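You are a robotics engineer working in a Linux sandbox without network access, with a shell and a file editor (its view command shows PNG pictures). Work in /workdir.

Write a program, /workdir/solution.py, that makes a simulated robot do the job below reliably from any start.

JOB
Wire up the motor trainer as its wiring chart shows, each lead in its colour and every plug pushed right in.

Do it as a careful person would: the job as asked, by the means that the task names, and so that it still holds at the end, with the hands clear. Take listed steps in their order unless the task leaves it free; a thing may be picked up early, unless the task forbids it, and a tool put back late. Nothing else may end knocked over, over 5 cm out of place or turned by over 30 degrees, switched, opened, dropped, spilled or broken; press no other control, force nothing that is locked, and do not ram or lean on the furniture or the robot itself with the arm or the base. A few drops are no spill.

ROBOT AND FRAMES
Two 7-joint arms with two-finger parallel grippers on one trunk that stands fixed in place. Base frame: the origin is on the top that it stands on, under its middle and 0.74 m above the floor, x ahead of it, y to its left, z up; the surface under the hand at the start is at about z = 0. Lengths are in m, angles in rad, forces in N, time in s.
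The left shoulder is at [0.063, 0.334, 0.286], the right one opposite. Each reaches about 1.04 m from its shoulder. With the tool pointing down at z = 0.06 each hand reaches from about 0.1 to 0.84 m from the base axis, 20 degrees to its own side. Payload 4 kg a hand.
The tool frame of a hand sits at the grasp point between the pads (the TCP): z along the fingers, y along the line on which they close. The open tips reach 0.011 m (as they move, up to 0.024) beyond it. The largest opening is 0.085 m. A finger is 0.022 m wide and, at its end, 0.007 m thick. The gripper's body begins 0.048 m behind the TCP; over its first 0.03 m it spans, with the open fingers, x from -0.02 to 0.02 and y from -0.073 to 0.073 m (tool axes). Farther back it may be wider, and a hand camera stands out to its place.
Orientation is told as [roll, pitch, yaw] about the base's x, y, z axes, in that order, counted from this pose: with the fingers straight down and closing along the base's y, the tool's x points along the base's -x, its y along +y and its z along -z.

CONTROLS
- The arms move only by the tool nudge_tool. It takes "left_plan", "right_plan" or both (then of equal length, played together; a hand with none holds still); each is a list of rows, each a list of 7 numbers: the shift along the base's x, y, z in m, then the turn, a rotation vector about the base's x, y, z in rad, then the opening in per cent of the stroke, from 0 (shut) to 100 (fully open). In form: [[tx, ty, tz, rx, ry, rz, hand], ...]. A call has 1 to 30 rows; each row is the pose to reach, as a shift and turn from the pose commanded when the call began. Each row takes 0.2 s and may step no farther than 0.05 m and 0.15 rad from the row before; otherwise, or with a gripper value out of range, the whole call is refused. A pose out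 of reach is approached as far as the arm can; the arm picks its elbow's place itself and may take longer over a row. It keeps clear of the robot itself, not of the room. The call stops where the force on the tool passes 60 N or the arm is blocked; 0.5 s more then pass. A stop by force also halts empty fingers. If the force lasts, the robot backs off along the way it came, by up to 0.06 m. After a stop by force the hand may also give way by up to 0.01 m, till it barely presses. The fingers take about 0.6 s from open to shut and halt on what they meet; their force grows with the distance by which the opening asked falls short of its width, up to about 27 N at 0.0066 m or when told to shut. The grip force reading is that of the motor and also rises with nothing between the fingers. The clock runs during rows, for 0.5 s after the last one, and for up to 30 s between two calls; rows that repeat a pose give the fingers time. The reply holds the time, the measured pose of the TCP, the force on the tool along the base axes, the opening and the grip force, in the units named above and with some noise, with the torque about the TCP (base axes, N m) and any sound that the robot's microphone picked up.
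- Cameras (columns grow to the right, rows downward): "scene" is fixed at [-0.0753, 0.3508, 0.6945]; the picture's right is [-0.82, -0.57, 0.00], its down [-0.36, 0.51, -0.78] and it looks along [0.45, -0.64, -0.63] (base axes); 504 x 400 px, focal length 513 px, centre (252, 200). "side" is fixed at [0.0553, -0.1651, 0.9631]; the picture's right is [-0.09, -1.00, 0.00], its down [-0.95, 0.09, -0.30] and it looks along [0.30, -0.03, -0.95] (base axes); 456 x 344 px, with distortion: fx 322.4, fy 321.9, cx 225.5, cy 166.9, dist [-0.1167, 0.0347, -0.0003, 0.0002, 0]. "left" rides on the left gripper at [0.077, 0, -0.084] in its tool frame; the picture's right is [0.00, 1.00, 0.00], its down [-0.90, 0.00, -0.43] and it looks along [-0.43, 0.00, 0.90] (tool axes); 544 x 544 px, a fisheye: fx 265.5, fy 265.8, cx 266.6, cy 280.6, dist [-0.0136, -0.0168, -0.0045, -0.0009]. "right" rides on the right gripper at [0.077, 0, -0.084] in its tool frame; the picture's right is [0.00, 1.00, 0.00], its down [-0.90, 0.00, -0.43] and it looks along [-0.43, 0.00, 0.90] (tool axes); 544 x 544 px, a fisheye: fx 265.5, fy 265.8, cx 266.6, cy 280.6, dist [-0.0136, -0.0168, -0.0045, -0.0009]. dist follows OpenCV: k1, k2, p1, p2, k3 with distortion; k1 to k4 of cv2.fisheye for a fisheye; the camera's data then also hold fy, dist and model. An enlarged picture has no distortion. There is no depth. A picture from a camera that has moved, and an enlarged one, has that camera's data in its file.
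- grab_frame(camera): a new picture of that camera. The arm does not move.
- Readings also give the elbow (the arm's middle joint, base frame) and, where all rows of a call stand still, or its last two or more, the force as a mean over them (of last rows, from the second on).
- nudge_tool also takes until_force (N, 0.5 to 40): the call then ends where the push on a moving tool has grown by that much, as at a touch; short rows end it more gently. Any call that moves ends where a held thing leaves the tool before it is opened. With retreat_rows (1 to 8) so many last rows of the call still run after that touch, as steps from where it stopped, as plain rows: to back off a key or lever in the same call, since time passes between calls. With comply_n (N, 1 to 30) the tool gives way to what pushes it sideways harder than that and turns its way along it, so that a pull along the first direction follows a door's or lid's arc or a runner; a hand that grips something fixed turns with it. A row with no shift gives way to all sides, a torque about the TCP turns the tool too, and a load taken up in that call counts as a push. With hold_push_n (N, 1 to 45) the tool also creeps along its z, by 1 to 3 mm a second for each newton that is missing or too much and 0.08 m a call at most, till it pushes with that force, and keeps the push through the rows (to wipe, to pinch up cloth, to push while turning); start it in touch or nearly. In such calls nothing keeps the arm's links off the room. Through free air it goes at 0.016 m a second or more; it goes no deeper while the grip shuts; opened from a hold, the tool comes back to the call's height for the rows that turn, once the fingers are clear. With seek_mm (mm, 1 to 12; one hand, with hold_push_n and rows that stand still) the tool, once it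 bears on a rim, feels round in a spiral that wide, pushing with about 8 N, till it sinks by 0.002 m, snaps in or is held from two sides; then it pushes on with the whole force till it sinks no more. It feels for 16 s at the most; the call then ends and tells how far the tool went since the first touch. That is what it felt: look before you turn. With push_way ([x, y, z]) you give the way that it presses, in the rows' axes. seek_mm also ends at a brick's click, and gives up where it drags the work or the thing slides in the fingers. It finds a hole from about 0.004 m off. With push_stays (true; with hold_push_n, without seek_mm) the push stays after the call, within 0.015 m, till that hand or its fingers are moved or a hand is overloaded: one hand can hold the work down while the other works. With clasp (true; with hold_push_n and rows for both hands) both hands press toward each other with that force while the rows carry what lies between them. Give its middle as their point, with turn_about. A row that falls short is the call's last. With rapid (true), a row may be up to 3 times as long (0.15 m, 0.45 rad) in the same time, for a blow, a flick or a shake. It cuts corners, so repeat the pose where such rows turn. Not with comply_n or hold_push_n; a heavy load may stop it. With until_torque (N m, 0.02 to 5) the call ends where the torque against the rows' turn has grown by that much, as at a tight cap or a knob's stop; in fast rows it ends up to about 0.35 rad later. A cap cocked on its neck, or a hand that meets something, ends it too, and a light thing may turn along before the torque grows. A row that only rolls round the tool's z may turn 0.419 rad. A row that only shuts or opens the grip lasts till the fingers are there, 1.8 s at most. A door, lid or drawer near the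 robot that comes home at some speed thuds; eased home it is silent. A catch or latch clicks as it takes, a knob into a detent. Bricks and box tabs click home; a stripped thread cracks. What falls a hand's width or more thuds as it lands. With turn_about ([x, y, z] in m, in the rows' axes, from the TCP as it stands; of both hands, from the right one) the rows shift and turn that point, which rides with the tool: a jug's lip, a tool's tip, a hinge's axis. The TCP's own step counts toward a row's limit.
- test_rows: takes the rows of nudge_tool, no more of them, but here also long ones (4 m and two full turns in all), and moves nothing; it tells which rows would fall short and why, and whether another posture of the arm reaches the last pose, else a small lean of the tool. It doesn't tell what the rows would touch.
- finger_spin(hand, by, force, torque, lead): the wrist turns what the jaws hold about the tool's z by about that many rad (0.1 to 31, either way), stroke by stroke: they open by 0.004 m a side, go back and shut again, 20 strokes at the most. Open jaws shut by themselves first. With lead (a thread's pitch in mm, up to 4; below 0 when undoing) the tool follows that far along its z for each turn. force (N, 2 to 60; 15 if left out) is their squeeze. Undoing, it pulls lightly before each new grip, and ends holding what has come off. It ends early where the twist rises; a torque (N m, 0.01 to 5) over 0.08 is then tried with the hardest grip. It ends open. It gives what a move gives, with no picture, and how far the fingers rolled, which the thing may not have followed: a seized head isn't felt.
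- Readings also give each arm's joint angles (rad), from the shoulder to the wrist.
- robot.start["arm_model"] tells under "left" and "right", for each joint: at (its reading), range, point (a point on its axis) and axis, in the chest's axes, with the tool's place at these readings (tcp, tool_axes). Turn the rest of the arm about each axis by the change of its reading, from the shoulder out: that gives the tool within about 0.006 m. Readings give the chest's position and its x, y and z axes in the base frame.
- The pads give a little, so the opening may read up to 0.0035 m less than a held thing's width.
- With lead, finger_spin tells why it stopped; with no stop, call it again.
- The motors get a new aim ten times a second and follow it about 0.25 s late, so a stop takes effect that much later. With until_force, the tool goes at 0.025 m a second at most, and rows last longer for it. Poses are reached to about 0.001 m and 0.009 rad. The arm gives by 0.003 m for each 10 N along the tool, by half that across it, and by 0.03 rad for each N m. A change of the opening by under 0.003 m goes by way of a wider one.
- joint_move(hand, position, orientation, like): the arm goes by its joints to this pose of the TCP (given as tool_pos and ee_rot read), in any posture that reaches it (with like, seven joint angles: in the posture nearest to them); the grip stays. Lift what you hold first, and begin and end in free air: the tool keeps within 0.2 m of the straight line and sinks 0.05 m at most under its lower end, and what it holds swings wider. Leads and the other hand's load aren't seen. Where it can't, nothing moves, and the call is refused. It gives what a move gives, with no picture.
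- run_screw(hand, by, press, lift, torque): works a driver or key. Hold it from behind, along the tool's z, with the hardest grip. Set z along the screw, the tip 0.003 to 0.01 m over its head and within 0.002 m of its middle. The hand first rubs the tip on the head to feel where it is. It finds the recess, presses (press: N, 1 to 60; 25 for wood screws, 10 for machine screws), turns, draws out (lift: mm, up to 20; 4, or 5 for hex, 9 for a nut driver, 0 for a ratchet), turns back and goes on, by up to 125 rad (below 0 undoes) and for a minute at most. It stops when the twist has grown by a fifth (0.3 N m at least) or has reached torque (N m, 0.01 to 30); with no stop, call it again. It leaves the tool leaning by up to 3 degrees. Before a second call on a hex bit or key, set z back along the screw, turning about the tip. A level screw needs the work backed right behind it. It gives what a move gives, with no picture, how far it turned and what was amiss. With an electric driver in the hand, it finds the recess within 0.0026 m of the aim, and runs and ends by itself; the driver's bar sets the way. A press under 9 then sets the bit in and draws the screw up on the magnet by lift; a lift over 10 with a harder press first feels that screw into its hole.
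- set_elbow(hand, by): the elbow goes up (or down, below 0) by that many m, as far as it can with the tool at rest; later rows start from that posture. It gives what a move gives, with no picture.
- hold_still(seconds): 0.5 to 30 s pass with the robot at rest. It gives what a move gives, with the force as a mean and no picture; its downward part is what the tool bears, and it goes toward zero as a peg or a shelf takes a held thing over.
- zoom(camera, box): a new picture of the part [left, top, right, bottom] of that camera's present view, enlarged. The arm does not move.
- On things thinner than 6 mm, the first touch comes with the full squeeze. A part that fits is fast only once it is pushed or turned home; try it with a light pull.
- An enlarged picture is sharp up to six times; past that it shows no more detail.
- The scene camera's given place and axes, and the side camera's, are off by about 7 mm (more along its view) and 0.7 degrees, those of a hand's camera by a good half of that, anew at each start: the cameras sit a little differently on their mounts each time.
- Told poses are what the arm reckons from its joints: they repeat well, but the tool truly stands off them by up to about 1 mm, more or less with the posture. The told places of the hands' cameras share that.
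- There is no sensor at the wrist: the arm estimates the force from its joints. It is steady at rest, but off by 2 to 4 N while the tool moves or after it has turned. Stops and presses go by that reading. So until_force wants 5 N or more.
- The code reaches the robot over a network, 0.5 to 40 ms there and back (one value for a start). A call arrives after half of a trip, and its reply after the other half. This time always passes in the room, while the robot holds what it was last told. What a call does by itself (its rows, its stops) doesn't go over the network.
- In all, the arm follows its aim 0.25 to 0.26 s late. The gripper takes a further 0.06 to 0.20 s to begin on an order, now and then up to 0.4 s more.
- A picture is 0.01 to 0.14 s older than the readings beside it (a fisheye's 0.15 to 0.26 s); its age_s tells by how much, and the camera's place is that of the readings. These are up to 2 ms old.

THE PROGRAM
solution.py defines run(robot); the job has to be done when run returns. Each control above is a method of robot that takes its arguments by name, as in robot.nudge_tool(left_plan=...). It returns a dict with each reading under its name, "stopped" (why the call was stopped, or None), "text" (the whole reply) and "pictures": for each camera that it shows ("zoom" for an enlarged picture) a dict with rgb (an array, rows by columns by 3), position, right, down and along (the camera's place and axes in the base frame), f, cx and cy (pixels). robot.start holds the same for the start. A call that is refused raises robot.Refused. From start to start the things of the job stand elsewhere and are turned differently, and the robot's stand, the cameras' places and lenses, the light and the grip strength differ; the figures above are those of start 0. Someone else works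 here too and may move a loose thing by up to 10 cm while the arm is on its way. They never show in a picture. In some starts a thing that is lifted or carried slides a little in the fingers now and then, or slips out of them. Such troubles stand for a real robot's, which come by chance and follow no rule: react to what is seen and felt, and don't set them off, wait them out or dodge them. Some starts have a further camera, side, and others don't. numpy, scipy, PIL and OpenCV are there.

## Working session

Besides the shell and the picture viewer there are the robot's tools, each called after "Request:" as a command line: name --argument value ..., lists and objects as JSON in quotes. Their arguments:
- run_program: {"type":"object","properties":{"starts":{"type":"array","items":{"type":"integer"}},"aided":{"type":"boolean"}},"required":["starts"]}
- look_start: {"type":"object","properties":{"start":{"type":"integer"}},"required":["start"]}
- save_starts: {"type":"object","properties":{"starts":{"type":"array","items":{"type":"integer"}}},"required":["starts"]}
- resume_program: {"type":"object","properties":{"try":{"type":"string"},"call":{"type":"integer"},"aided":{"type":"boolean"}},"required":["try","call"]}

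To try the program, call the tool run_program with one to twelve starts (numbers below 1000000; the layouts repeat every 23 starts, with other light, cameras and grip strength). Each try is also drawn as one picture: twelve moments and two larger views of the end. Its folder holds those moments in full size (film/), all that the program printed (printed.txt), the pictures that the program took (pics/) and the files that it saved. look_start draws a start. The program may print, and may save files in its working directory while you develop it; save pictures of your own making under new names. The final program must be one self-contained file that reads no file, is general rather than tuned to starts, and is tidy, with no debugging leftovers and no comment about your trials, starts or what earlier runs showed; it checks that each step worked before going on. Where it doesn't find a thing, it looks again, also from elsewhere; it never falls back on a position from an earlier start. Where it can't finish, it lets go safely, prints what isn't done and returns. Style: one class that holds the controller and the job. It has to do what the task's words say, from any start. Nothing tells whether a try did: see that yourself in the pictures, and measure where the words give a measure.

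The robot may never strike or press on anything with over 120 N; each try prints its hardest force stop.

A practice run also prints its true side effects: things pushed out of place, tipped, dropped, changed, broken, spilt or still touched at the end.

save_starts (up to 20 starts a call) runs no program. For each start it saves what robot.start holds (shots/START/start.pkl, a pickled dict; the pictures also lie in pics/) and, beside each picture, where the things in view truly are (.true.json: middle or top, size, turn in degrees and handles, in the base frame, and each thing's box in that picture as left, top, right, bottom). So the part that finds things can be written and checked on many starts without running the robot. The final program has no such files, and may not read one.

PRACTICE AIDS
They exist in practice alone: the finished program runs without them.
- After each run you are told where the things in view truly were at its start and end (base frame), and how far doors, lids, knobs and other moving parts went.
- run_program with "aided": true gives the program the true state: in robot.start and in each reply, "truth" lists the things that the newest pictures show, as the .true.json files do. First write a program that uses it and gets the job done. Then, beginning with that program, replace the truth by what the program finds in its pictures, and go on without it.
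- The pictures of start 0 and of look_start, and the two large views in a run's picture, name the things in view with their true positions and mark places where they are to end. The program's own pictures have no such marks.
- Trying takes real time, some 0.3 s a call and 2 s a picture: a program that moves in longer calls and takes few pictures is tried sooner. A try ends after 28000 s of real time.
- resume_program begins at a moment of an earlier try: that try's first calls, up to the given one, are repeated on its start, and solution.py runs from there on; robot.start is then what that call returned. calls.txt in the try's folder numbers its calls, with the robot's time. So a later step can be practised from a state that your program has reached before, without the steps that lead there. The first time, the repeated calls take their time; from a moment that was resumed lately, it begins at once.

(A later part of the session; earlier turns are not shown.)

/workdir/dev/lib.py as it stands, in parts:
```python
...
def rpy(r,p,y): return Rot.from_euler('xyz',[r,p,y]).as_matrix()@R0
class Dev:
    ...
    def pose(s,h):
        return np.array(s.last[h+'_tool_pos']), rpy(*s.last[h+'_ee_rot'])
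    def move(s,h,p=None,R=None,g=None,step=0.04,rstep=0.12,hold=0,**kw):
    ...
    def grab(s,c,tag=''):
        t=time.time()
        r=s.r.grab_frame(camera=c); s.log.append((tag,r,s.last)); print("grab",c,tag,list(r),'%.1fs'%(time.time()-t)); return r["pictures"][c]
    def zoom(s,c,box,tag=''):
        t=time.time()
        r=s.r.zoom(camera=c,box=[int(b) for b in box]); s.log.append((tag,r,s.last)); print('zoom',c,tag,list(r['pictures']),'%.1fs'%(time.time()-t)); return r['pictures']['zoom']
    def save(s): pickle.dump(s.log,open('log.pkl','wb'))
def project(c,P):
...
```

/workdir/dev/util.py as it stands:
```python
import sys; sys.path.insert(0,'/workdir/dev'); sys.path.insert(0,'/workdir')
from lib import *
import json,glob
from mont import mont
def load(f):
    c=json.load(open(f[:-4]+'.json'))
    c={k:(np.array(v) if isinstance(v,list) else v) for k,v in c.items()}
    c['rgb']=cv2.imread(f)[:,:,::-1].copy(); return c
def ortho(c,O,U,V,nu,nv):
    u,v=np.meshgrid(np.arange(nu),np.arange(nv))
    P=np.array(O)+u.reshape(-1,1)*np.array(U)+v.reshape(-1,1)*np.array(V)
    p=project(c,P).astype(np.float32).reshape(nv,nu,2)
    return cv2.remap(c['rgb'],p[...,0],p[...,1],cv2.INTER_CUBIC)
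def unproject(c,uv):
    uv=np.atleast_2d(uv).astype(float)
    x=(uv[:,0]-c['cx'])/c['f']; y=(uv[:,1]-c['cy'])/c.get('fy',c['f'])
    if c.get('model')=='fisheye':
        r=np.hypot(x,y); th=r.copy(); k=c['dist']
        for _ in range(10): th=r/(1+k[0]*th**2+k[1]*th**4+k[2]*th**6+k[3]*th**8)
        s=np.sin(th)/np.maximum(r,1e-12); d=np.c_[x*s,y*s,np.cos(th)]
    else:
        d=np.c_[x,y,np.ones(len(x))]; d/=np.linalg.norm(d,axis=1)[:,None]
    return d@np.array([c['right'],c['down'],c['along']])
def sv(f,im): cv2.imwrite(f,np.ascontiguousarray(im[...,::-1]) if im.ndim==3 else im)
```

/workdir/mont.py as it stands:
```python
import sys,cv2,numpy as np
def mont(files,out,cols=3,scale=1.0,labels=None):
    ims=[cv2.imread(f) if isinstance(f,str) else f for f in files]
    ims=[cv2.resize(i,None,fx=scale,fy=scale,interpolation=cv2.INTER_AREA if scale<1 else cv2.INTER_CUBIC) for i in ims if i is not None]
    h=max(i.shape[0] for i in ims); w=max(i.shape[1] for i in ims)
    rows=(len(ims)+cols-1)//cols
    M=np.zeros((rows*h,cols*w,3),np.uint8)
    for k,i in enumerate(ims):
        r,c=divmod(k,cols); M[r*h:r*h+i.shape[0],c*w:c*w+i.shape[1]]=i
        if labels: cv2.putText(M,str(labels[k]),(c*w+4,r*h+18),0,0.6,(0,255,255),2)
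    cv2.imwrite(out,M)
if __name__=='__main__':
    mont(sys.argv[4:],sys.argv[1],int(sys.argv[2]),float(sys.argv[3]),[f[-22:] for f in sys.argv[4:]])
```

Request:
run_program --starts '[0,4]' --aided true

```text
start 0: the program ran to its end; ended at 19 s after 44 calls; force stops 0; side effects: none; picture: runs/006_start0/film.png
truly, at the start (base frame, m): black lead middle [0.266, 0.006, 0.003]; black plug middle [0.357, 0.05, 0.006], turned -80.0 degrees; black plug middle [0.366, -0.004, 0.006], turned -80.0 degrees; red lead middle [0.251, -0.13, 0.004]; red plug middle [0.327, -0.063, 0.006], turned -64.0 degrees; red plug middle [0.35, -0.113, 0.006], turned -65.0 degrees; blue lead middle [0.286, -0.188, 0.004]; blue plug middle [0.386, -0.175, 0.006], turned -97.0 degrees; blue plug middle [0.378, -0.229, 0.006], turned -100.0 degrees; yellow lead middle [0.292, -0.409, 0.003]; yellow plug middle [0.367, -0.341, 0.006], turned -63.0 degrees; yellow plug middle [0.391, -0.389, 0.006], turned -63.0 degrees; blue upper arm middle [0.348, 0.267, 0.131], turned to 43.0 degrees (shut 30.0, open 120.0); training arm turntable middle [0.375, 0.234, 0.079], turned to 40.0 degrees (shut -60.0, open 60.0); green forearm middle [0.317, 0.304, 0.163], turned to -96.0 degrees (shut -105.0, open 20.0); wiring chart middle [0.647, -0.145, 0.133], turned -90.0 degrees
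truly, at the end (base frame, m): black lead middle [0.266, 0.006, 0.003]; black plug middle [0.357, 0.05, 0.006], turned -80.0 degrees; black plug middle [0.366, -0.004, 0.006], turned -80.0 degrees; red lead middle [0.251, -0.13, 0.004]; red plug middle [0.327, -0.063, 0.006], turned -64.0 degrees; red plug middle [0.35, -0.113, 0.006], turned -65.0 degrees; blue lead middle [0.286, -0.188, 0.004]; blue plug middle [0.386, -0.175, 0.006], turned -97.0 degrees; blue plug middle [0.378, -0.229, 0.006], turned -100.0 degrees; yellow lead middle [0.292, -0.409, 0.003]; yellow plug middle [0.367, -0.341, 0.006], turned -63.0 degrees; yellow plug middle [0.391, -0.389, 0.006], turned -63.0 degrees; wiring chart middle [0.647, -0.145, 0.133], turned -90.0 degrees; training arm turntable middle [0.375, 0.234, 0.079], turned to 40.0 degrees (shut -60.0, open 60.0); blue upper arm middle [0.348, 0.267, 0.131], turned to 43.0 degrees (shut 30.0, open 120.0); green forearm middle [0.317, 0.304, 0.163], turned to -96.0 degrees (shut -105.0, open 20.0)
truly, parts that move: blue upper arm turns from 30 (shut) to 120 (open) degrees: 43 at the start, 43 to 43 on the way, 43 at the end; training arm turntable turns from -60 (shut) to 60 (open) degrees: 40 at the start, 40 to 40 on the way, 40 at the end; green forearm turns from -105 (shut) to 20 (open) degrees: -96 at the start, -96 to -96 on the way, -96 at the end
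move left 6 t 1.9 [0.3398, -0.095, 0.2497] [0.002, 0.0, 0.002] F [-0.5, 0.2, -1.1] w 0.0851 None [] 1.2s
move left 3 t 3.2 [0.3399, -0.1454, 0.2006] [0.004, -0.298, -0.002] F [0.5, 0.5, -0.6] w 0.0851 None [] 3.0s
grab left full ['stopped', 'text', 'taken', 'truth', 'pictures'] 1.2s
zoom left z ['zoom'] 0.6s
zoom left z ['zoom'] 0.6s
zoom left z ['zoom'] 0.6s
move left 3 t 4.7 [0.4, -0.1443, 0.1194] [-0.004, -0.402, 0.002] F [-0.2, 1.4, -1.6] w 0.0851 None [] 0.6s
grab left full ['stopped', 'text', 'taken', 'truth', 'pictures'] 0.8s
zoom left z ['zoom'] 0.7s
zoom left z ['zoom'] 0.6s
zoom left z ['zoom'] 0.6s
move left 4 t 6.3 [0.4104, -0.0153, 0.1105] [-0.001, -0.3, -0.002] F [-1.2, 0.7, -1.6] w 0.0851 None [] 0.8s
grab left full ['stopped', 'text', 'taken', 'truth', 'pictures'] 0.9s
zoom left z ['zoom'] 0.6s
zoom left z ['zoom'] 0.7s
move left 6 t 8.3 [0.4294, -0.2454, 0.1097] [0.0, -0.3, -0.002] F [-0.4, 0.1, -1.2] w 0.0851 None [] 1.0s
grab left full ['stopped', 'text', 'taken', 'truth', 'pictures'] 0.9s
zoom left z ['zoom'] 0.6s
zoom left z ['zoom'] 0.6s
move left 6 t 10.3 [0.4303, -0.0438, 0.1102] [-0.002, -0.099, -0.298] F [-0.7, 0.5, -0.8] w 0.0851 None [] 0.9s
grab left full ['stopped', 'text', 'taken', 'truth', 'pictures'] 0.9s
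zoom left z ['zoom'] 0.8s
zoom left z ['zoom'] 0.6s
zoom left z ['zoom'] 0.7s
move left 9 t 12.9 [0.43, -0.1758, 0.1096] [0.004, -0.099, 0.698] F [1.5, 0.9, -0.7] w 0.0851 None [] 1.1s
grab left full ['stopped', 'text', 'taken', 'truth', 'pictures'] 1.5s
zoom left z ['zoom'] 0.6s
zoom left z ['zoom'] 0.7s
zoom left z ['zoom'] 0.7s
move left 7 t 15.2 [0.4602, -0.115, 0.13] [-0.003, 0.103, 0.004] F [0.9, 0.2, -0.2] w 0.0851 None [] 0.9s
grab left full ['stopped', 'text', 'taken', 'truth', 'pictures'] 0.8s
zoom left z ['zoom'] 0.7s
zoom left z ['zoom'] 0.7s
zoom left z ['zoom'] 0.6s
move left 5 t 17.1 [0.4093, -0.1447, 0.1305] [0.401, -0.204, -0.002] F [-0.1, 1.1, -0.5] w 0.0851 None [] 0.9s
grab left full ['stopped', 'text', 'taken', 'truth', 'pictures'] 0.9s
zoom left z ['zoom'] 0.6s
zoom left z ['zoom'] 0.6s
zoom left z ['zoom'] 0.7s
move left 7 t 19.4 [0.4109, -0.0948, 0.1298] [-0.396, -0.199, 0.0] F [-0.3, 1.1, -1.0] w 0.0851 None [] 0.9s
grab left full ['stopped', 'text', 'taken', 'truth', 'pictures'] 0.9s
zoom left z ['zoom'] 0.7s
zoom left z ['zoom'] 0.7s
zoom left z ['zoom'] 0.6s

start 4: the program ran to its end; ended at 17 s after 46 calls; force stops 0; side effects: none; picture: runs/006_start4/film.png
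truly, at the start (base frame, m): black lead middle [0.197, 0.03, 0.003]; black plug middle [0.283, 0.083, 0.006], turned -74.0 degrees; black plug middle [0.298, 0.032, 0.006], turned -74.0 degrees; red lead middle [0.247, -0.049, 0.003]; red plug middle [0.346, -0.032, 0.006], turned -96.0 degrees; red plug middle [0.34, -0.086, 0.006], turned -96.0 degrees; blue lead middle [0.205, -0.167, 0.003]; blue plug middle [0.3, -0.135, 0.006], turned -87.0 degrees; blue plug middle [0.303, -0.189, 0.006], turned -87.0 degrees; yellow lead middle [0.244, -0.281, 0.003]; yellow plug middle [0.344, -0.27, 0.006], turned -99.0 degrees; yellow plug middle [0.335, -0.323, 0.006], turned -99.0 degrees; wiring chart middle [0.594, -0.093, 0.133], turned -88.0 degrees; blue upper arm middle [0.298, 0.318, 0.131], turned to 43.0 degrees (shut 30.0, open 120.0); training arm turntable middle [0.325, 0.284, 0.079], turned to 40.0 degrees (shut -60.0, open 60.0)
truly, at the end (base frame, m): black lead middle [0.197, 0.03, 0.003]; black plug middle [0.283, 0.083, 0.006], turned -74.0 degrees; black plug middle [0.298, 0.032, 0.006], turned -74.0 degrees; red lead middle [0.247, -0.049, 0.003]; red plug middle [0.346, -0.032, 0.006], turned -96.0 degrees; red plug middle [0.34, -0.086, 0.006], turned -96.0 degrees; blue lead middle [0.205, -0.167, 0.003]; blue plug middle [0.3, -0.135, 0.006], turned -87.0 degrees; blue plug middle [0.303, -0.189, 0.006], turned -87.0 degrees; yellow lead middle [0.244, -0.281, 0.003]; yellow plug middle [0.344, -0.27, 0.006], turned -99.0 degrees; yellow plug middle [0.335, -0.323, 0.006], turned -99.0 degrees; wiring chart middle [0.594, -0.093, 0.133], turned -88.0 degrees; training arm turntable middle [0.325, 0.284, 0.079], turned to 40.0 degrees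 (shut -60.0, open 60.0); blue upper arm middle [0.298, 0.318, 0.131], turned to 43.0 degrees (shut 30.0, open 120.0)
truly, parts that move: blue upper arm turns from 30 (shut) to 120 (open) degrees: 43 at the start, 43 to 43 on the way, 43 at the end; training arm turntable turns from -60 (shut) to 60 (open) degrees: 40 at the start, 40 to 40 on the way, 40 at the end; green forearm turns from -105 (shut) to 20 (open) degrees: -96 at the start, -96 to -96 on the way, -96 at the end
move left 6 t 1.6 [0.3299, -0.0327, 0.2843] [0.002, -0.002, 0.002] F [0.2, -0.7, 2.1] w 0.0853 None [] 1.0s
move left 3 t 2.3 [0.3304, -0.0328, 0.2846] [0.0, 0.0, 0.002] F [-0.2, 0.0, 1.7] w 0.0853 None [] 0.5s
grab left full ['stopped', 'text', 'taken', 'truth', 'pictures'] 0.9s
zoom left z ['zoom'] 2.4s
zoom left z ['zoom'] 0.8s
zoom left z ['zoom'] 0.7s
move left 5 t 3.2 [0.3306, -0.0327, 0.2844] [0.0, 0.0, 0.002] F [-0.1, -0.1, 1.7] w 0.0853 None [] 0.5s
grab left full ['stopped', 'text', 'taken', 'truth', 'pictures'] 0.9s
zoom left z ['zoom'] 0.6s
zoom left z ['zoom'] 0.7s
zoom left z ['zoom'] 0.6s
move left 5 t 4.1 [0.3307, -0.0326, 0.2834] [0.0, 0.0, 0.002] F [-0.2, 0.1, 2.4] w 0.0853 None [] 0.4s
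grab left full ['stopped', 'text', 'taken', 'truth', 'pictures'] 0.8s
zoom left z ['zoom'] 0.6s
zoom left z ['zoom'] 0.6s
zoom left z ['zoom'] 0.6s
move left 7 t 5.0 [0.3307, -0.0326, 0.2834] [0.0, 0.0, 0.002] F [0.1, 0.1, 2.6] w 0.0853 None [] 0.5s
grab left full ['stopped', 'text', 'taken', 'truth', 'pictures'] 0.8s
zoom left z ['zoom'] 0.6s
zoom left z ['zoom'] 0.8s
zoom left z ['zoom'] 0.7s
move left 5 t 6.8 [0.3762, 0.0072, 0.1099] [0.002, -0.099, -0.3] F [0.3, 3.0, 2.2] w 0.0853 None [] 1.1s
grab left full ['stopped', 'text', 'taken', 'truth', 'pictures'] 1.0s
zoom left z ['zoom'] 0.7s
zoom left z ['zoom'] 0.7s
zoom left z ['zoom'] 0.7s
move left 9 t 9.5 [0.3777, -0.1234, 0.1101] [0.002, -0.105, 0.696] F [-0.9, 1.6, 1.9] w 0.0853 None [] 1.1s
grab left full ['stopped', 'text', 'taken', 'truth', 'pictures'] 1.5s
zoom left z ['zoom'] 0.7s
zoom left z ['zoom'] 0.8s
zoom left z ['zoom'] 0.7s
move left 7 t 11.8 [0.4071, -0.063, 0.1303] [-0.004, 0.1, 0.0] F [-1.4, -0.2, 0.0] w 0.0853 None [] 1.2s
grab left full ['stopped', 'text', 'taken', 'truth', 'pictures'] 0.9s
zoom left z ['zoom'] 0.8s
zoom left z ['zoom'] 0.8s
zoom left z ['zoom'] 0.6s
move left 5 t 14.7 [0.3567, -0.0931, 0.1303] [0.396, -0.199, 0.0] F [-1.3, 0.1, 0.6] w 0.0853 None [] 1.3s
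grab left full ['stopped', 'text', 'taken', 'truth', 'pictures'] 1.2s
zoom left z ['zoom'] 0.7s
zoom left z ['zoom'] 0.7s
zoom left z ['zoom'] 0.7s
move left 7 t 17.0 [0.3571, -0.042, 0.1293] [-0.394, -0.197, 0.007] F [0.9, -0.6, -0.4] w 0.0853 None [] 0.9s
grab left full ['stopped', 'text', 'taken', 'truth', 'pictures'] 0.9s
zoom left z ['zoom'] 0.7s
zoom left z ['zoom'] 0.7s
zoom left z ['zoom'] 0.8s
```

```bash
cd /workdir; python3 -c "
import pickle
L=pickle.load(open('runs/006_start4/log.pkl','rb'))
print(L[0][2]['text']); print(L[0][1]['taken'],L[0][1]['text'])
"
```

```text
t: 2.3
left_tool_pos: [0.3304, -0.0328, 0.2846]
left_ee_rot: [0.0, 0.0, 0.002]
left_wrist_force: [-0.2, 0.0, 1.7]
left_torque: [0.12, -0.12, 0.14]
left_grip_width: 0.0853
left_gripper_force: 0.0
left_joint angles: [0.737, 0.382, -0.279, 1.473, 0.106, 1.302, 2.115]
left_elbow: [0.179, 0.23, 0.677]
left hand out of reach, approached as far as the arm can: row 1 (row 1: the arm would meet the other arm; short by 0.037 m and 0.105 rad)
right_tool_pos: [0.4177, -0.3474, 0.3666]
right_ee_rot: [0.0, 0.0, 0.001]
right_wrist_force: [-0.4, 0.5, 0.8]
right_torque: [-0.08, -0.03, -0.03]
right_grip_width: 0.0853
right_gripper_force: 0.1
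right_joint angles: [-2.26, -0.724, -1.211, 1.527, -0.698, 1.838, -2.204]
right_elbow: [0.2329, -0.1051, 0.597]
left joints allow a turn about the tool's z of: [1.047, -5.76]
chest position: [-0.0002, -0.0, 0.2857]
chest axes: [[1.0, 0.0, 0.0], [0.0, 1.0, 0.0], [0.0, 0.0, 1.0]]
 taken
```

View /workdir/runs/006_start4/film.png

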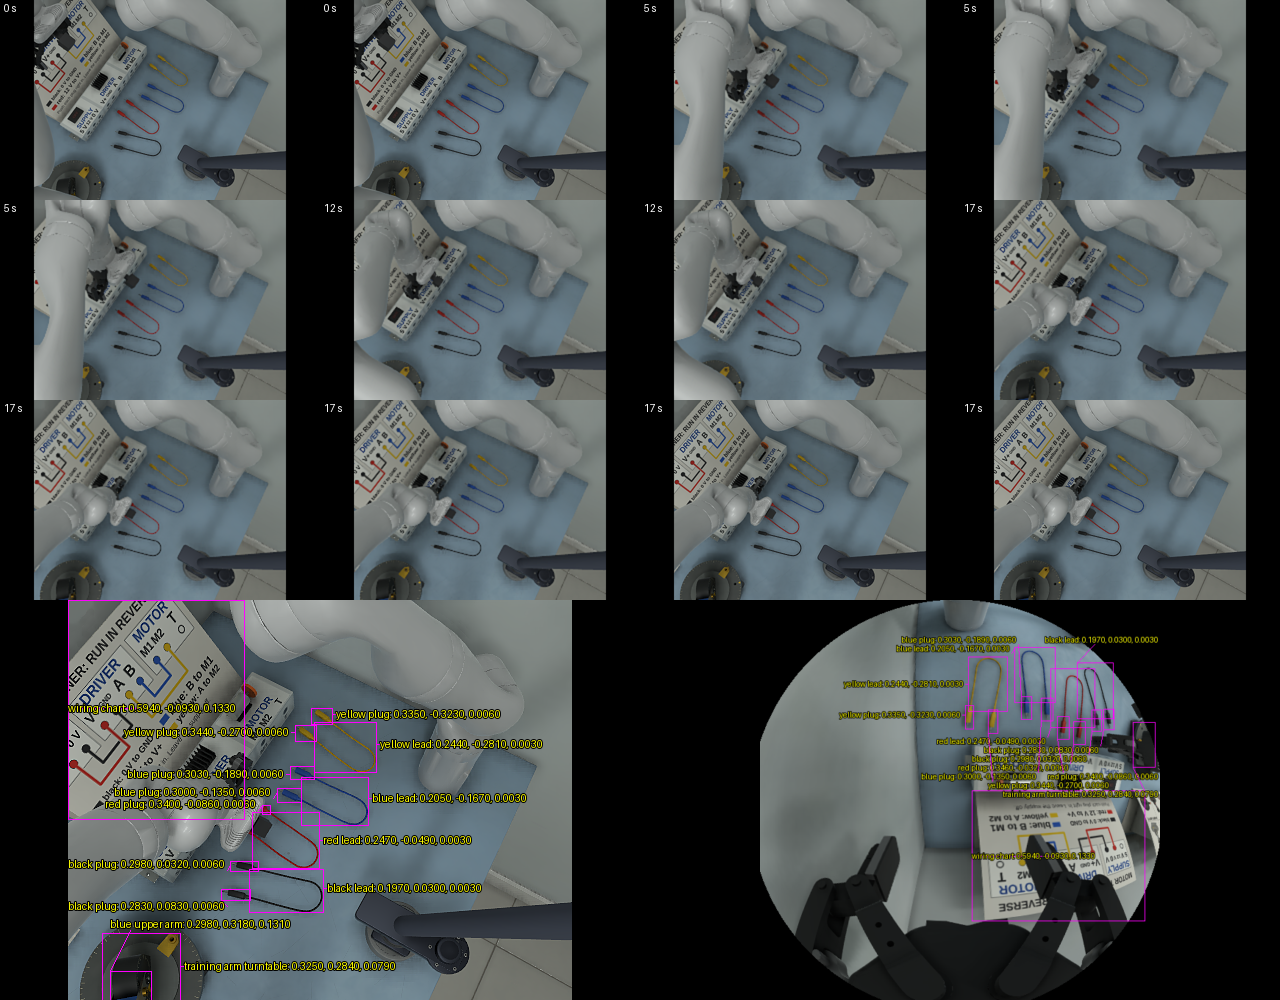

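```bash
cd /workdir; python3 -c "
from dev.util import *
fs=sorted(glob.glob('runs/006_start0/pics/*_left.png'))[1:]
ims=[]
for f in fs:
    c=load(f); ims.append(ortho(c,[0.46,-0.145+0.2,0.075],[0,-0.00025,0],[0,0,-0.00025],1600,330))
sv('v/a.png',np.vstack(ims[:6]))
"
```

```text
(no output)
```

View /workdir/v/a.png

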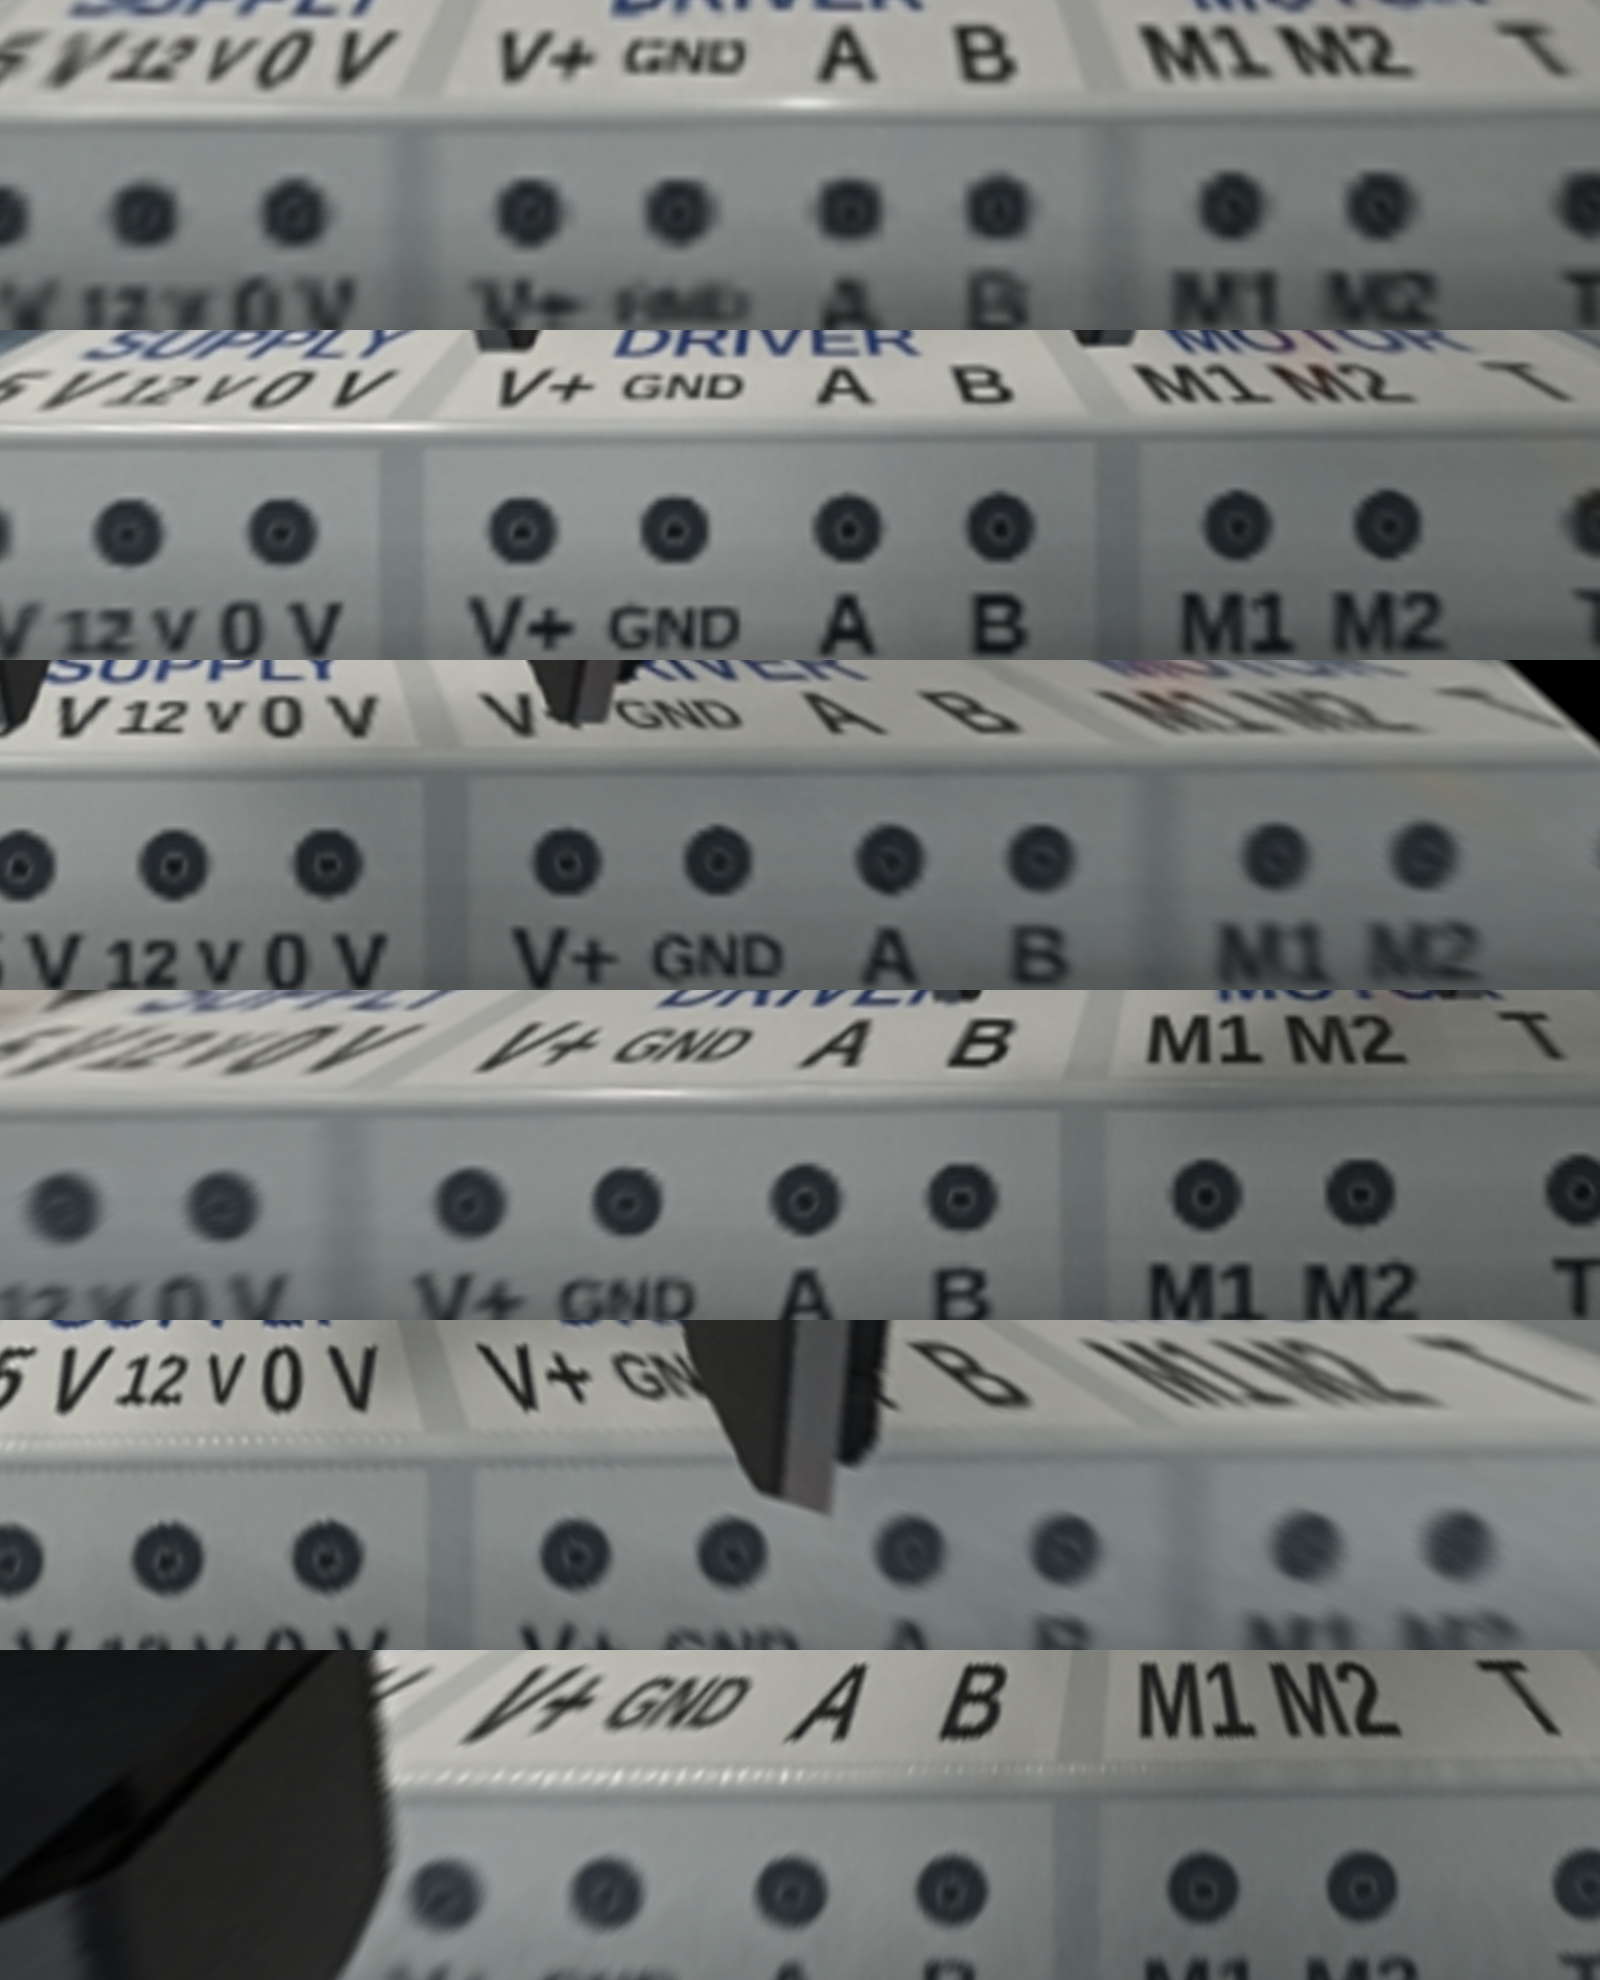

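```bash
cd /workdir; cat > dev/ba0.py <<'E'
from util import *
from scipy.optimize import least_squares
def corr(c,m):
    A=np.array([c['right'],c['down'],c['along']]).T
    c=dict(c); c['position']=c['position']+A@m[:3]; A=A@Rot.from_rotvec(m[3:6]).as_matrix()
    c['right'],c['down'],c['along']=A.T; return c
def disc(c,S,yaw,s=1e-4,half=0.016):
    n=int(2*half/s); U=np.array([np.sin(yaw),-np.cos(yaw),0])*s; V=np.array([0,0,-s]); O=S-U*n/2-V*n/2
    p=project(c,[S+U*a*90+V*b*90 for a in(-1,1) for b in (-1,1)])
    if p.min()<0 or p.max()>543: return None
    g=ortho(c,O,U,V,n,n).astype(np.float32).mean(2)
    g=cv2.GaussianBlur(g,(0,0),1)
    lo,hi=np.percentile(g[g>1],[8,70]); m=(g<(lo+hi)/2).astype(np.uint8)
    cs,_=cv2.findContours(m,cv2.RETR_EXTERNAL,cv2.CHAIN_APPROX_NONE)
    best=None
    for k in cs:
        if len(k)<20: continue
        (x,y),(a,b),_=cv2.fitEllipse(k)
        if 0.011<min(a,b)*s and max(a,b)*s<0.018 and abs(cv2.contourArea(k)/(np.pi*a*b/4)-1)<0.015 and cv2.contourArea(k)/cv2.contourArea(cv2.convexHull(k))>0.97:
            return project(c,O+U*x+V*y)[0],a*s,b*s
def go(run,X,Y,yaw):
    L=pickle.load(open(run+'/log.pkl','rb'))
    cams=[list(r['pictures'].values())[0] for t,r,l in L]
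    ys=np.array([.172,.140,.108,.058,.026,-.010,-.042,-.092,-.124,-.168])
    S=np.c_[X-ys*np.sin(yaw),Y+ys,np.full(10,0.042)]; m=np.zeros(6)
    for it in range(3):
        obs=[]
        for i,c in enumerate(cams):
            if c.get('model')=='fisheye' and it>0: continue
            for k in range(10):
                r=disc(corr(c,m),S[k],yaw)
                if r: obs.append((i,k,*r))
        def res(v):
            out=[]
            for i,k,uv,a,b in obs:
                c=corr(cams[i],v[:6]); P=v[6:].reshape(10,3)[k]; d=unproject(c,uv)[0]
                out.append(np.cross(d,P-c['position'])*1000)
            return np.r_[np.ravel(out),v[:3]/0.004*0.1,v[3:6]/0.007*0.1,(v[6:]-S.ravel())*0.01]
        r=least_squares(res,np.r_[m,S.ravel()],loss='soft_l1',f_scale=0.3,x_scale=0.01)
        m=r.x[:6]; S=r.x[6:].reshape(10,3)
        e=np.linalg.norm(r.fun[:3*len(obs)].reshape(-1,3),axis=1)
        print(len(obs),'rms',np.sqrt((e**2).mean()),'med',np.median(e),'mount',np.round(m*1000,2),'dia',np.median([o[3:] for o in obs],0))
    print(np.round(S*1000,2)); print(np.round(np.linalg.norm(np.diff(S,axis=0),axis=1)*1000,2))
    return cams,m,S
if __name__=='__main__':
    cams,m,S=go('runs/006_start0',0.437,-0.145,0)
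    ims=[]
    for c in cams:
        if c.get('model')=='fisheye': continue
        for k in (2,4,7):
            c2=corr(c,m); p=project(c2,S[k])[0]
            if p.min()>40 and p.max()<500 and c['f']>450:
                im=ortho(c2,S[k]+[0,0.012,0.012],[0,-8e-5,0],[0,0,-8e-5],300,300); im=np.clip(im*2.,0,255).astype(np.uint8); cv2.drawMarker(im,(150,150),(255,0,0),0,10); ims.append(im[...,::-1])
    mont(ims[:18],'v/a.png',6)
    go('runs/006_start4',0.385,-0.1,0.035)
E
python3 dev/ba0.py
```

```text
88 rms 0.5473654324554312 med 0.3493915675737408 mount [ 0.66  1.09  0.87 -3.42  2.56  4.1 ] dia [0.01413705 0.01436719]
62 rms 0.4199603422475047 med 0.36656958761898684 mount [ 0.48 -2.17 -1.67 -0.    1.17  0.9 ] dia [0.01550835 0.01568911]
61 rms 0.4101362730828865 med 0.3526091812567869 mount [ 0.48 -2.17 -1.7   0.06  1.31  0.93] dia [0.01554075 0.01577231]
[[ 448.5    45.24   37.59]
 [ 444.43   10.54   36.69]
 [ 444.74  -24.45   36.59]
 [ 445.08  -79.33   36.72]
 [ 445.27 -114.56   36.75]
 [ 445.61 -154.62   36.64]
 [ 445.95 -189.71   36.51]
 [ 446.56 -244.93   36.2 ]
 [ 446.94 -280.27   36.01]
 [ 452.91 -332.46   34.24]]
[34.95 34.99 54.88 35.23 40.06 35.09 55.23 35.34 52.56]
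13 rms 0.23319829143817675 med 0.16516491058052904 mount [-0.78 -3.48  5.56  2.78  3.86  6.14] dia [0.01392903 0.01494823]
15 rms 0.13477391228061036 med 0.09692249537266287 mount [-1.32 -2.11  5.31  8.17  5.82  8.  ] dia [0.01488955 0.01614895]
30 rms 0.17767550646500951 med 0.13908136208901561 mount [-1.   -2.15  4.79  7.91  4.4   7.21] dia [0.0148902 0.016048 ]
[[ 378.98   72.     42.  ]
 [ 380.1    40.     42.  ]
 [ 381.22    8.     42.  ]
 [ 385.95  -36.33   48.19]
 [ 395.87  -63.62   35.88]
 [ 395.84 -103.44   35.64]
 [ 395.63 -138.35   35.52]
 [ 310.82 -147.7   134.06]
 [ 395.18 -228.3    35.14]
 [ 394.67 -278.14   34.34]]
[ 32.02  32.02  45.01  31.54  39.81  34.91 130.34 152.96  49.84]
```

View /workdir/v/a.png

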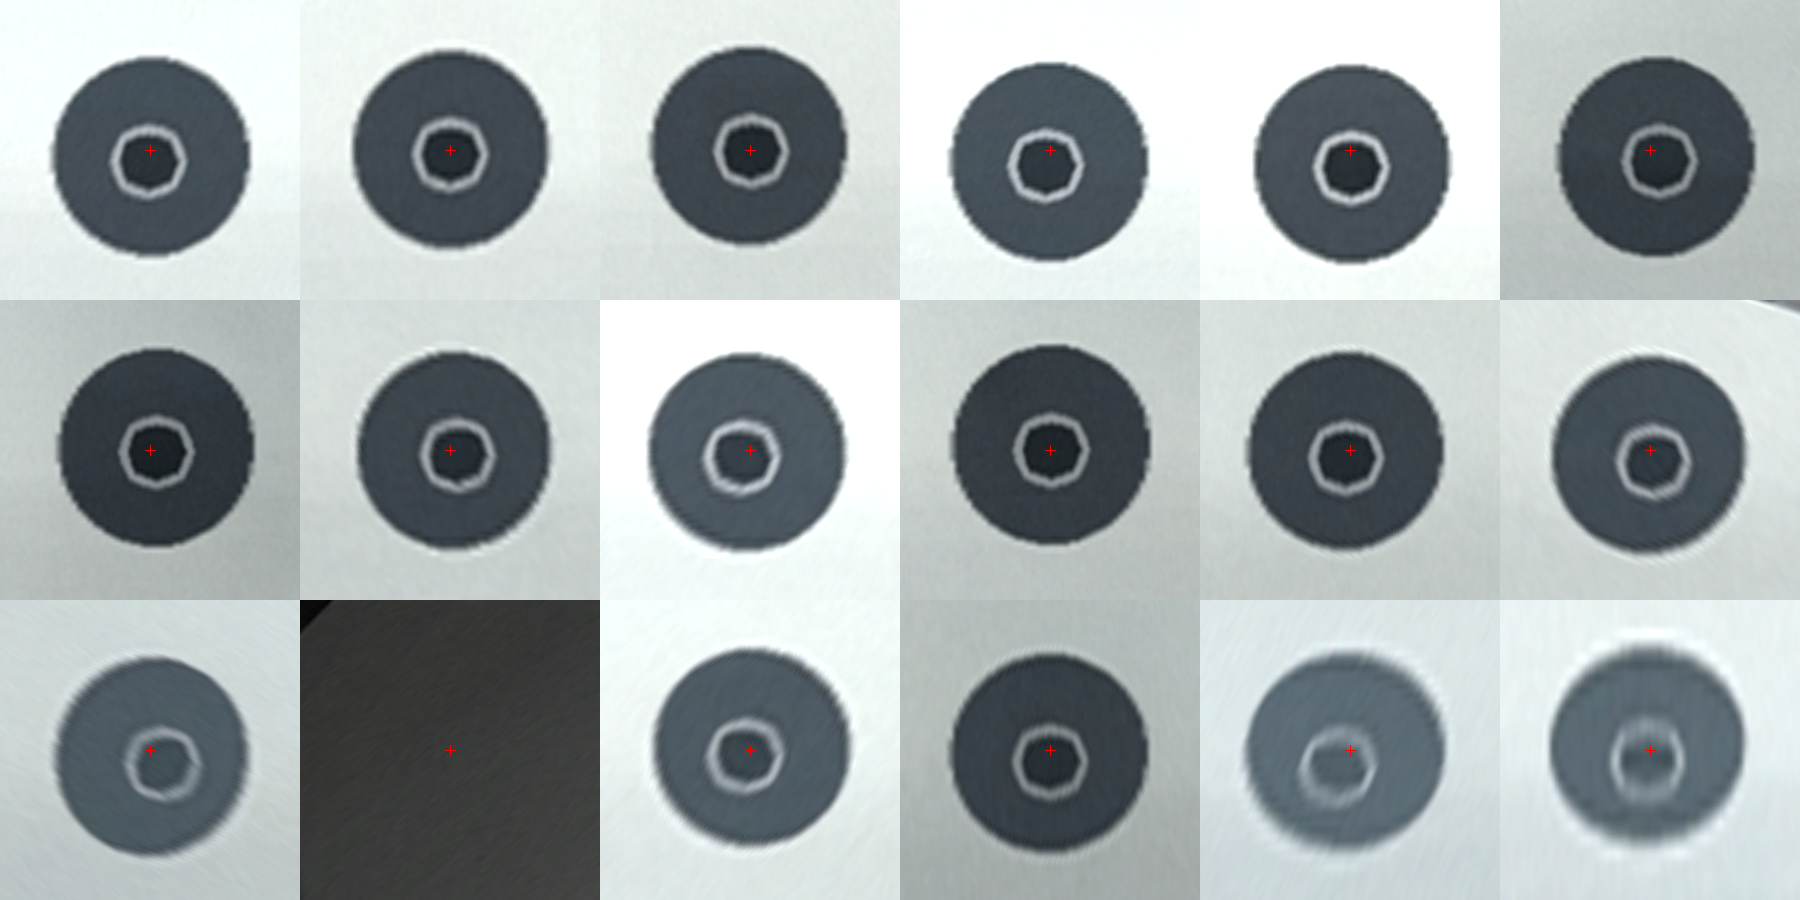

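```bash
cd /workdir; cat dev/lib.py > solution.py; cat >> solution.py <<'E'
def plugs(r):
    for t in r.get('truth',[]):
        if 'black' in t['name']: print('   ',{k:v for k,v in t.items() if k!='box'})
def zat(d,c,P,h,tag=''):
    k=d.grab(c); u,v=project(k,P)[0]; return d.zoom(c,[u-h,v-h,u+h,v+h],tag)
def run(robot):
    d=Dev(robot)
    a=np.radians(10); P=np.array([0.366,-0.004,0]); ax=np.array([np.cos(a),np.sin(a),0]); G=P-ax*0.005
    R=rpy(0,0,a)
    d.move('left',[0.37,0.0,0.2],R,g=30)
    d.move('left',G+[0,0,0.05],R,hold=2)
    zat(d,'left',P,50)
    d.move('left',G+[0,0,0.03],R,hold=1)
    L=d.move('left',G+[0,0,0.015],R,until_force=6); print(L['text'])
    z=L['left_tool_pos'][2]
    d.move('left',G+[0,0,z+0.002],R,hold=1)
    zat(d,'left',P,50)
    L=d.move('left',g=0,hold=2); print(L['text'])
    zat(d,'left',P,50)
    pz=d.pose('left')[0][2]
    S=np.array([0.4447,-0.0245,0.0362]); yaw=0.008; n=np.array([np.cos(yaw),np.sin(yaw),0]); R=rpy(0,0,yaw)
    T=S-n*0.032+[0,0,pz-0.006]
    d.move('left',G+[0,0,T[2]],step=0.02)
    d.move('left',T-n*0.01,R,step=0.02,hold=2)
    zat(d,'left',S-n*0.03,55); plugs(d.log[-2][1])
    d.move('left',T-n*0.003,R,step=0.02,hold=2)
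    zat(d,'left',S-n*0.02,45); zat(d,'scene',S,35); zat(d,'right',S,35)
    for k in range(-2,18,1):
        L=d.move('left',T+n*k*0.001,R,hold=1)
        if L['text'].count('sound') or L['stopped']: print(L['text'])
        if abs(L['left_wrist_force'][0])>22: break
    print(L['text'])
    zat(d,'left',S-n*0.02,45); plugs(d.log[-2][1]); zat(d,'scene',S,35); zat(d,'right',S,35)
    d.move('left',g=22,hold=2)
    d.move('left',d.pose('left')[0]+[0,0,0.08],hold=2)
    zat(d,'left',S-n*0.02,45); plugs(d.log[-2][1]); zat(d,'scene',S,70); zat(d,'right',S,35)
    d.save()
E
```

```text
(no output)
```

Request:
run_program --starts '[0]' --aided true

```text
start 0: the program ran to its end; ended at 34 s after 57 calls; force stops 0; side effects: none; picture: runs/007_start0/film.png
truly, at the start (base frame, m): black lead middle [0.266, 0.006, 0.003]; black plug middle [0.357, 0.05, 0.006], turned -80.0 degrees; black plug middle [0.366, -0.004, 0.006], turned -80.0 degrees; red lead middle [0.251, -0.13, 0.004]; red plug middle [0.327, -0.063, 0.006], turned -64.0 degrees; red plug middle [0.35, -0.113, 0.006], turned -65.0 degrees; blue lead middle [0.286, -0.188, 0.004]; blue plug middle [0.386, -0.175, 0.006], turned -97.0 degrees; blue plug middle [0.378, -0.229, 0.006], turned -100.0 degrees; yellow lead middle [0.292, -0.409, 0.003]; yellow plug middle [0.367, -0.341, 0.006], turned -63.0 degrees; yellow plug middle [0.391, -0.389, 0.006], turned -63.0 degrees; blue upper arm middle [0.348, 0.267, 0.131], turned to 43.0 degrees (shut 30.0, open 120.0); training arm turntable middle [0.375, 0.234, 0.079], turned to 40.0 degrees (shut -60.0, open 60.0); green forearm middle [0.317, 0.304, 0.163], turned to -96.0 degrees (shut -105.0, open 20.0); wiring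 chart middle [0.647, -0.145, 0.133], turned -90.0 degrees
truly, at the end (base frame, m): black lead middle [0.316, -0.025, 0.014]; black plug middle [0.364, 0.058, 0.007], turned -58.0 degrees; black plug middle [0.432, -0.025, 0.036], turned -90.0 degrees; red lead middle [0.251, -0.13, 0.004]; red plug middle [0.327, -0.063, 0.006], turned -64.0 degrees; red plug middle [0.35, -0.113, 0.006], turned -65.0 degrees; blue lead middle [0.286, -0.188, 0.004]; blue plug middle [0.386, -0.175, 0.006], turned -97.0 degrees; blue plug middle [0.378, -0.229, 0.006], turned -100.0 degrees; yellow lead middle [0.292, -0.409, 0.003]; yellow plug middle [0.367, -0.341, 0.006], turned -63.0 degrees; yellow plug middle [0.391, -0.389, 0.006], turned -63.0 degrees; wiring chart middle [0.647, -0.145, 0.133], turned -90.0 degrees; training arm turntable middle [0.375, 0.234, 0.079], turned to 40.0 degrees (shut -60.0, open 60.0); blue upper arm middle [0.348, 0.267, 0.131], turned to 43.0 degrees (shut 30.0, open 120.0); green forearm middle [0.317, 0.304, 0.163], turned to -96.0 degrees (shut -105.0, open 20.0)
truly, parts that move: blue upper arm turns from 30 (shut) to 120 (open) degrees: 43 at the start, 43 to 43 on the way, 43 at the end; training arm turntable turns from -60 (shut) to 60 (open) degrees: 40 at the start, 40 to 40 on the way, 40 at the end; green forearm turns from -105 (shut) to 20 (open) degrees: -96 at the start, -96 to -96 on the way, -96 at the end
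left_tool_pos: [0.4259, -0.0248, 0.0557]
left_ee_rot: [0.007, 0.003, 0.007]
left_wrist_force: [-18.5, -1.7, -6.0]
left_torque: [0.02, 0.58, -0.08]
left_grip_width: 0.012
left_gripper_force: 26.7
left_joint angles: [0.74, 0.766, -0.047, 1.599, 0.049, 0.785, 2.327]
left_elbow: [0.2789, 0.1372, 0.5891]
right_tool_pos: [0.3682, -0.3997, 0.3436]
right_ee_rot: [0.0, 0.0, 0.0]
right_wrist_force: [-0.5, 0.4, -1.7]
right_torque: [-0.11, -0.13, 0.04]
right_grip_width: 0.0851
right_gripper_force: 0.0
right_joint angles: [-0.037, 0.009, 0.194, 1.731, -0.002, 1.4, -2.911]
right_elbow: [0.0651, -0.3359, 0.7069]
left joints allow a turn about the tool's z of: [1.571, -6.283]
chest position: [0.0, -0.0001, 0.2858]
chest axes: [[1.0, 0.0, -0.0001], [0.0, 1.0, 0.0], [0.0001, 0.0, 1.0]]
grab left  ['stopped', 'text', 'taken', 'truth', 'pictures'] 0.9s
zoom left  ['zoom'] 0.7s
    {'name': 'black lead', 'centre': [0.316, -0.025, 0.014], 'corners': [[0.264, -0.04, 0.002], [0.293, -0.069, 0.012], [0.405, -0.025, 0.036], [0.341, 0.044, 0.007]], 'top_z': 0.037}
    {'name': 'black plug', 'centre': [0.364, 0.058, 0.007], 'size': [0.012, 0.012, 0.054], 'yaw': -58.0, 'tilt': 90, 'foot_top_z': [0.0, 0.015]}
    {'name': 'black plug', 'centre': [0.432, -0.025, 0.036], 'size': [0.012, 0.012, 0.054], 'yaw': -90.0, 'tilt': 90, 'foot_top_z': [0.03, 0.043]}
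grab scene  ['stopped', 'text', 'taken', 'truth', 'pictures'] 0.4s
zoom scene  ['zoom'] 0.4s
grab right  ['stopped', 'text', 'taken', 'truth', 'pictures'] 0.8s
zoom right  ['zoom'] 0.8s
move left 1 t 32.8 [0.4258, -0.0248, 0.0556] [0.007, 0.004, 0.005] F [0.3, -0.6, 0.7] w 0.0192 None [] 1.9s
move left 2 t 34.1 [0.4398, -0.0237, 0.1414] [0.0, -0.024, 0.023] F [-0.4, 0.2, 0.0] w 0.0188 None [] 0.7s
grab left  ['stopped', 'text', 'taken', 'truth', 'pictures'] 0.8s
zoom left  ['zoom'] 0.6s
    {'name': 'black lead', 'centre': [0.316, -0.025, 0.014], 'corners': [[0.264, -0.04, 0.002], [0.293, -0.069, 0.012], [0.405, -0.025, 0.036], [0.341, 0.044, 0.007]], 'top_z': 0.037}
    {'name': 'black plug', 'centre': [0.364, 0.058, 0.007], 'size': [0.012, 0.012, 0.054], 'yaw': -58.0, 'tilt': 90, 'foot_top_z': [0.0, 0.015]}
    {'name': 'black plug', 'centre': [0.432, -0.025, 0.036], 'size': [0.012, 0.012, 0.054], 'yaw': -90.0, 'tilt': 90, 'foot_top_z': [0.03, 0.042]}
grab scene  ['stopped', 'text', 'taken', 'truth', 'pictures'] 0.3s
zoom scene  ['zoom'] 0.4s
grab right  ['stopped', 'text', 'taken', 'truth', 'pictures'] 0.7s
zoom right  ['zoom'] 0.6s
```

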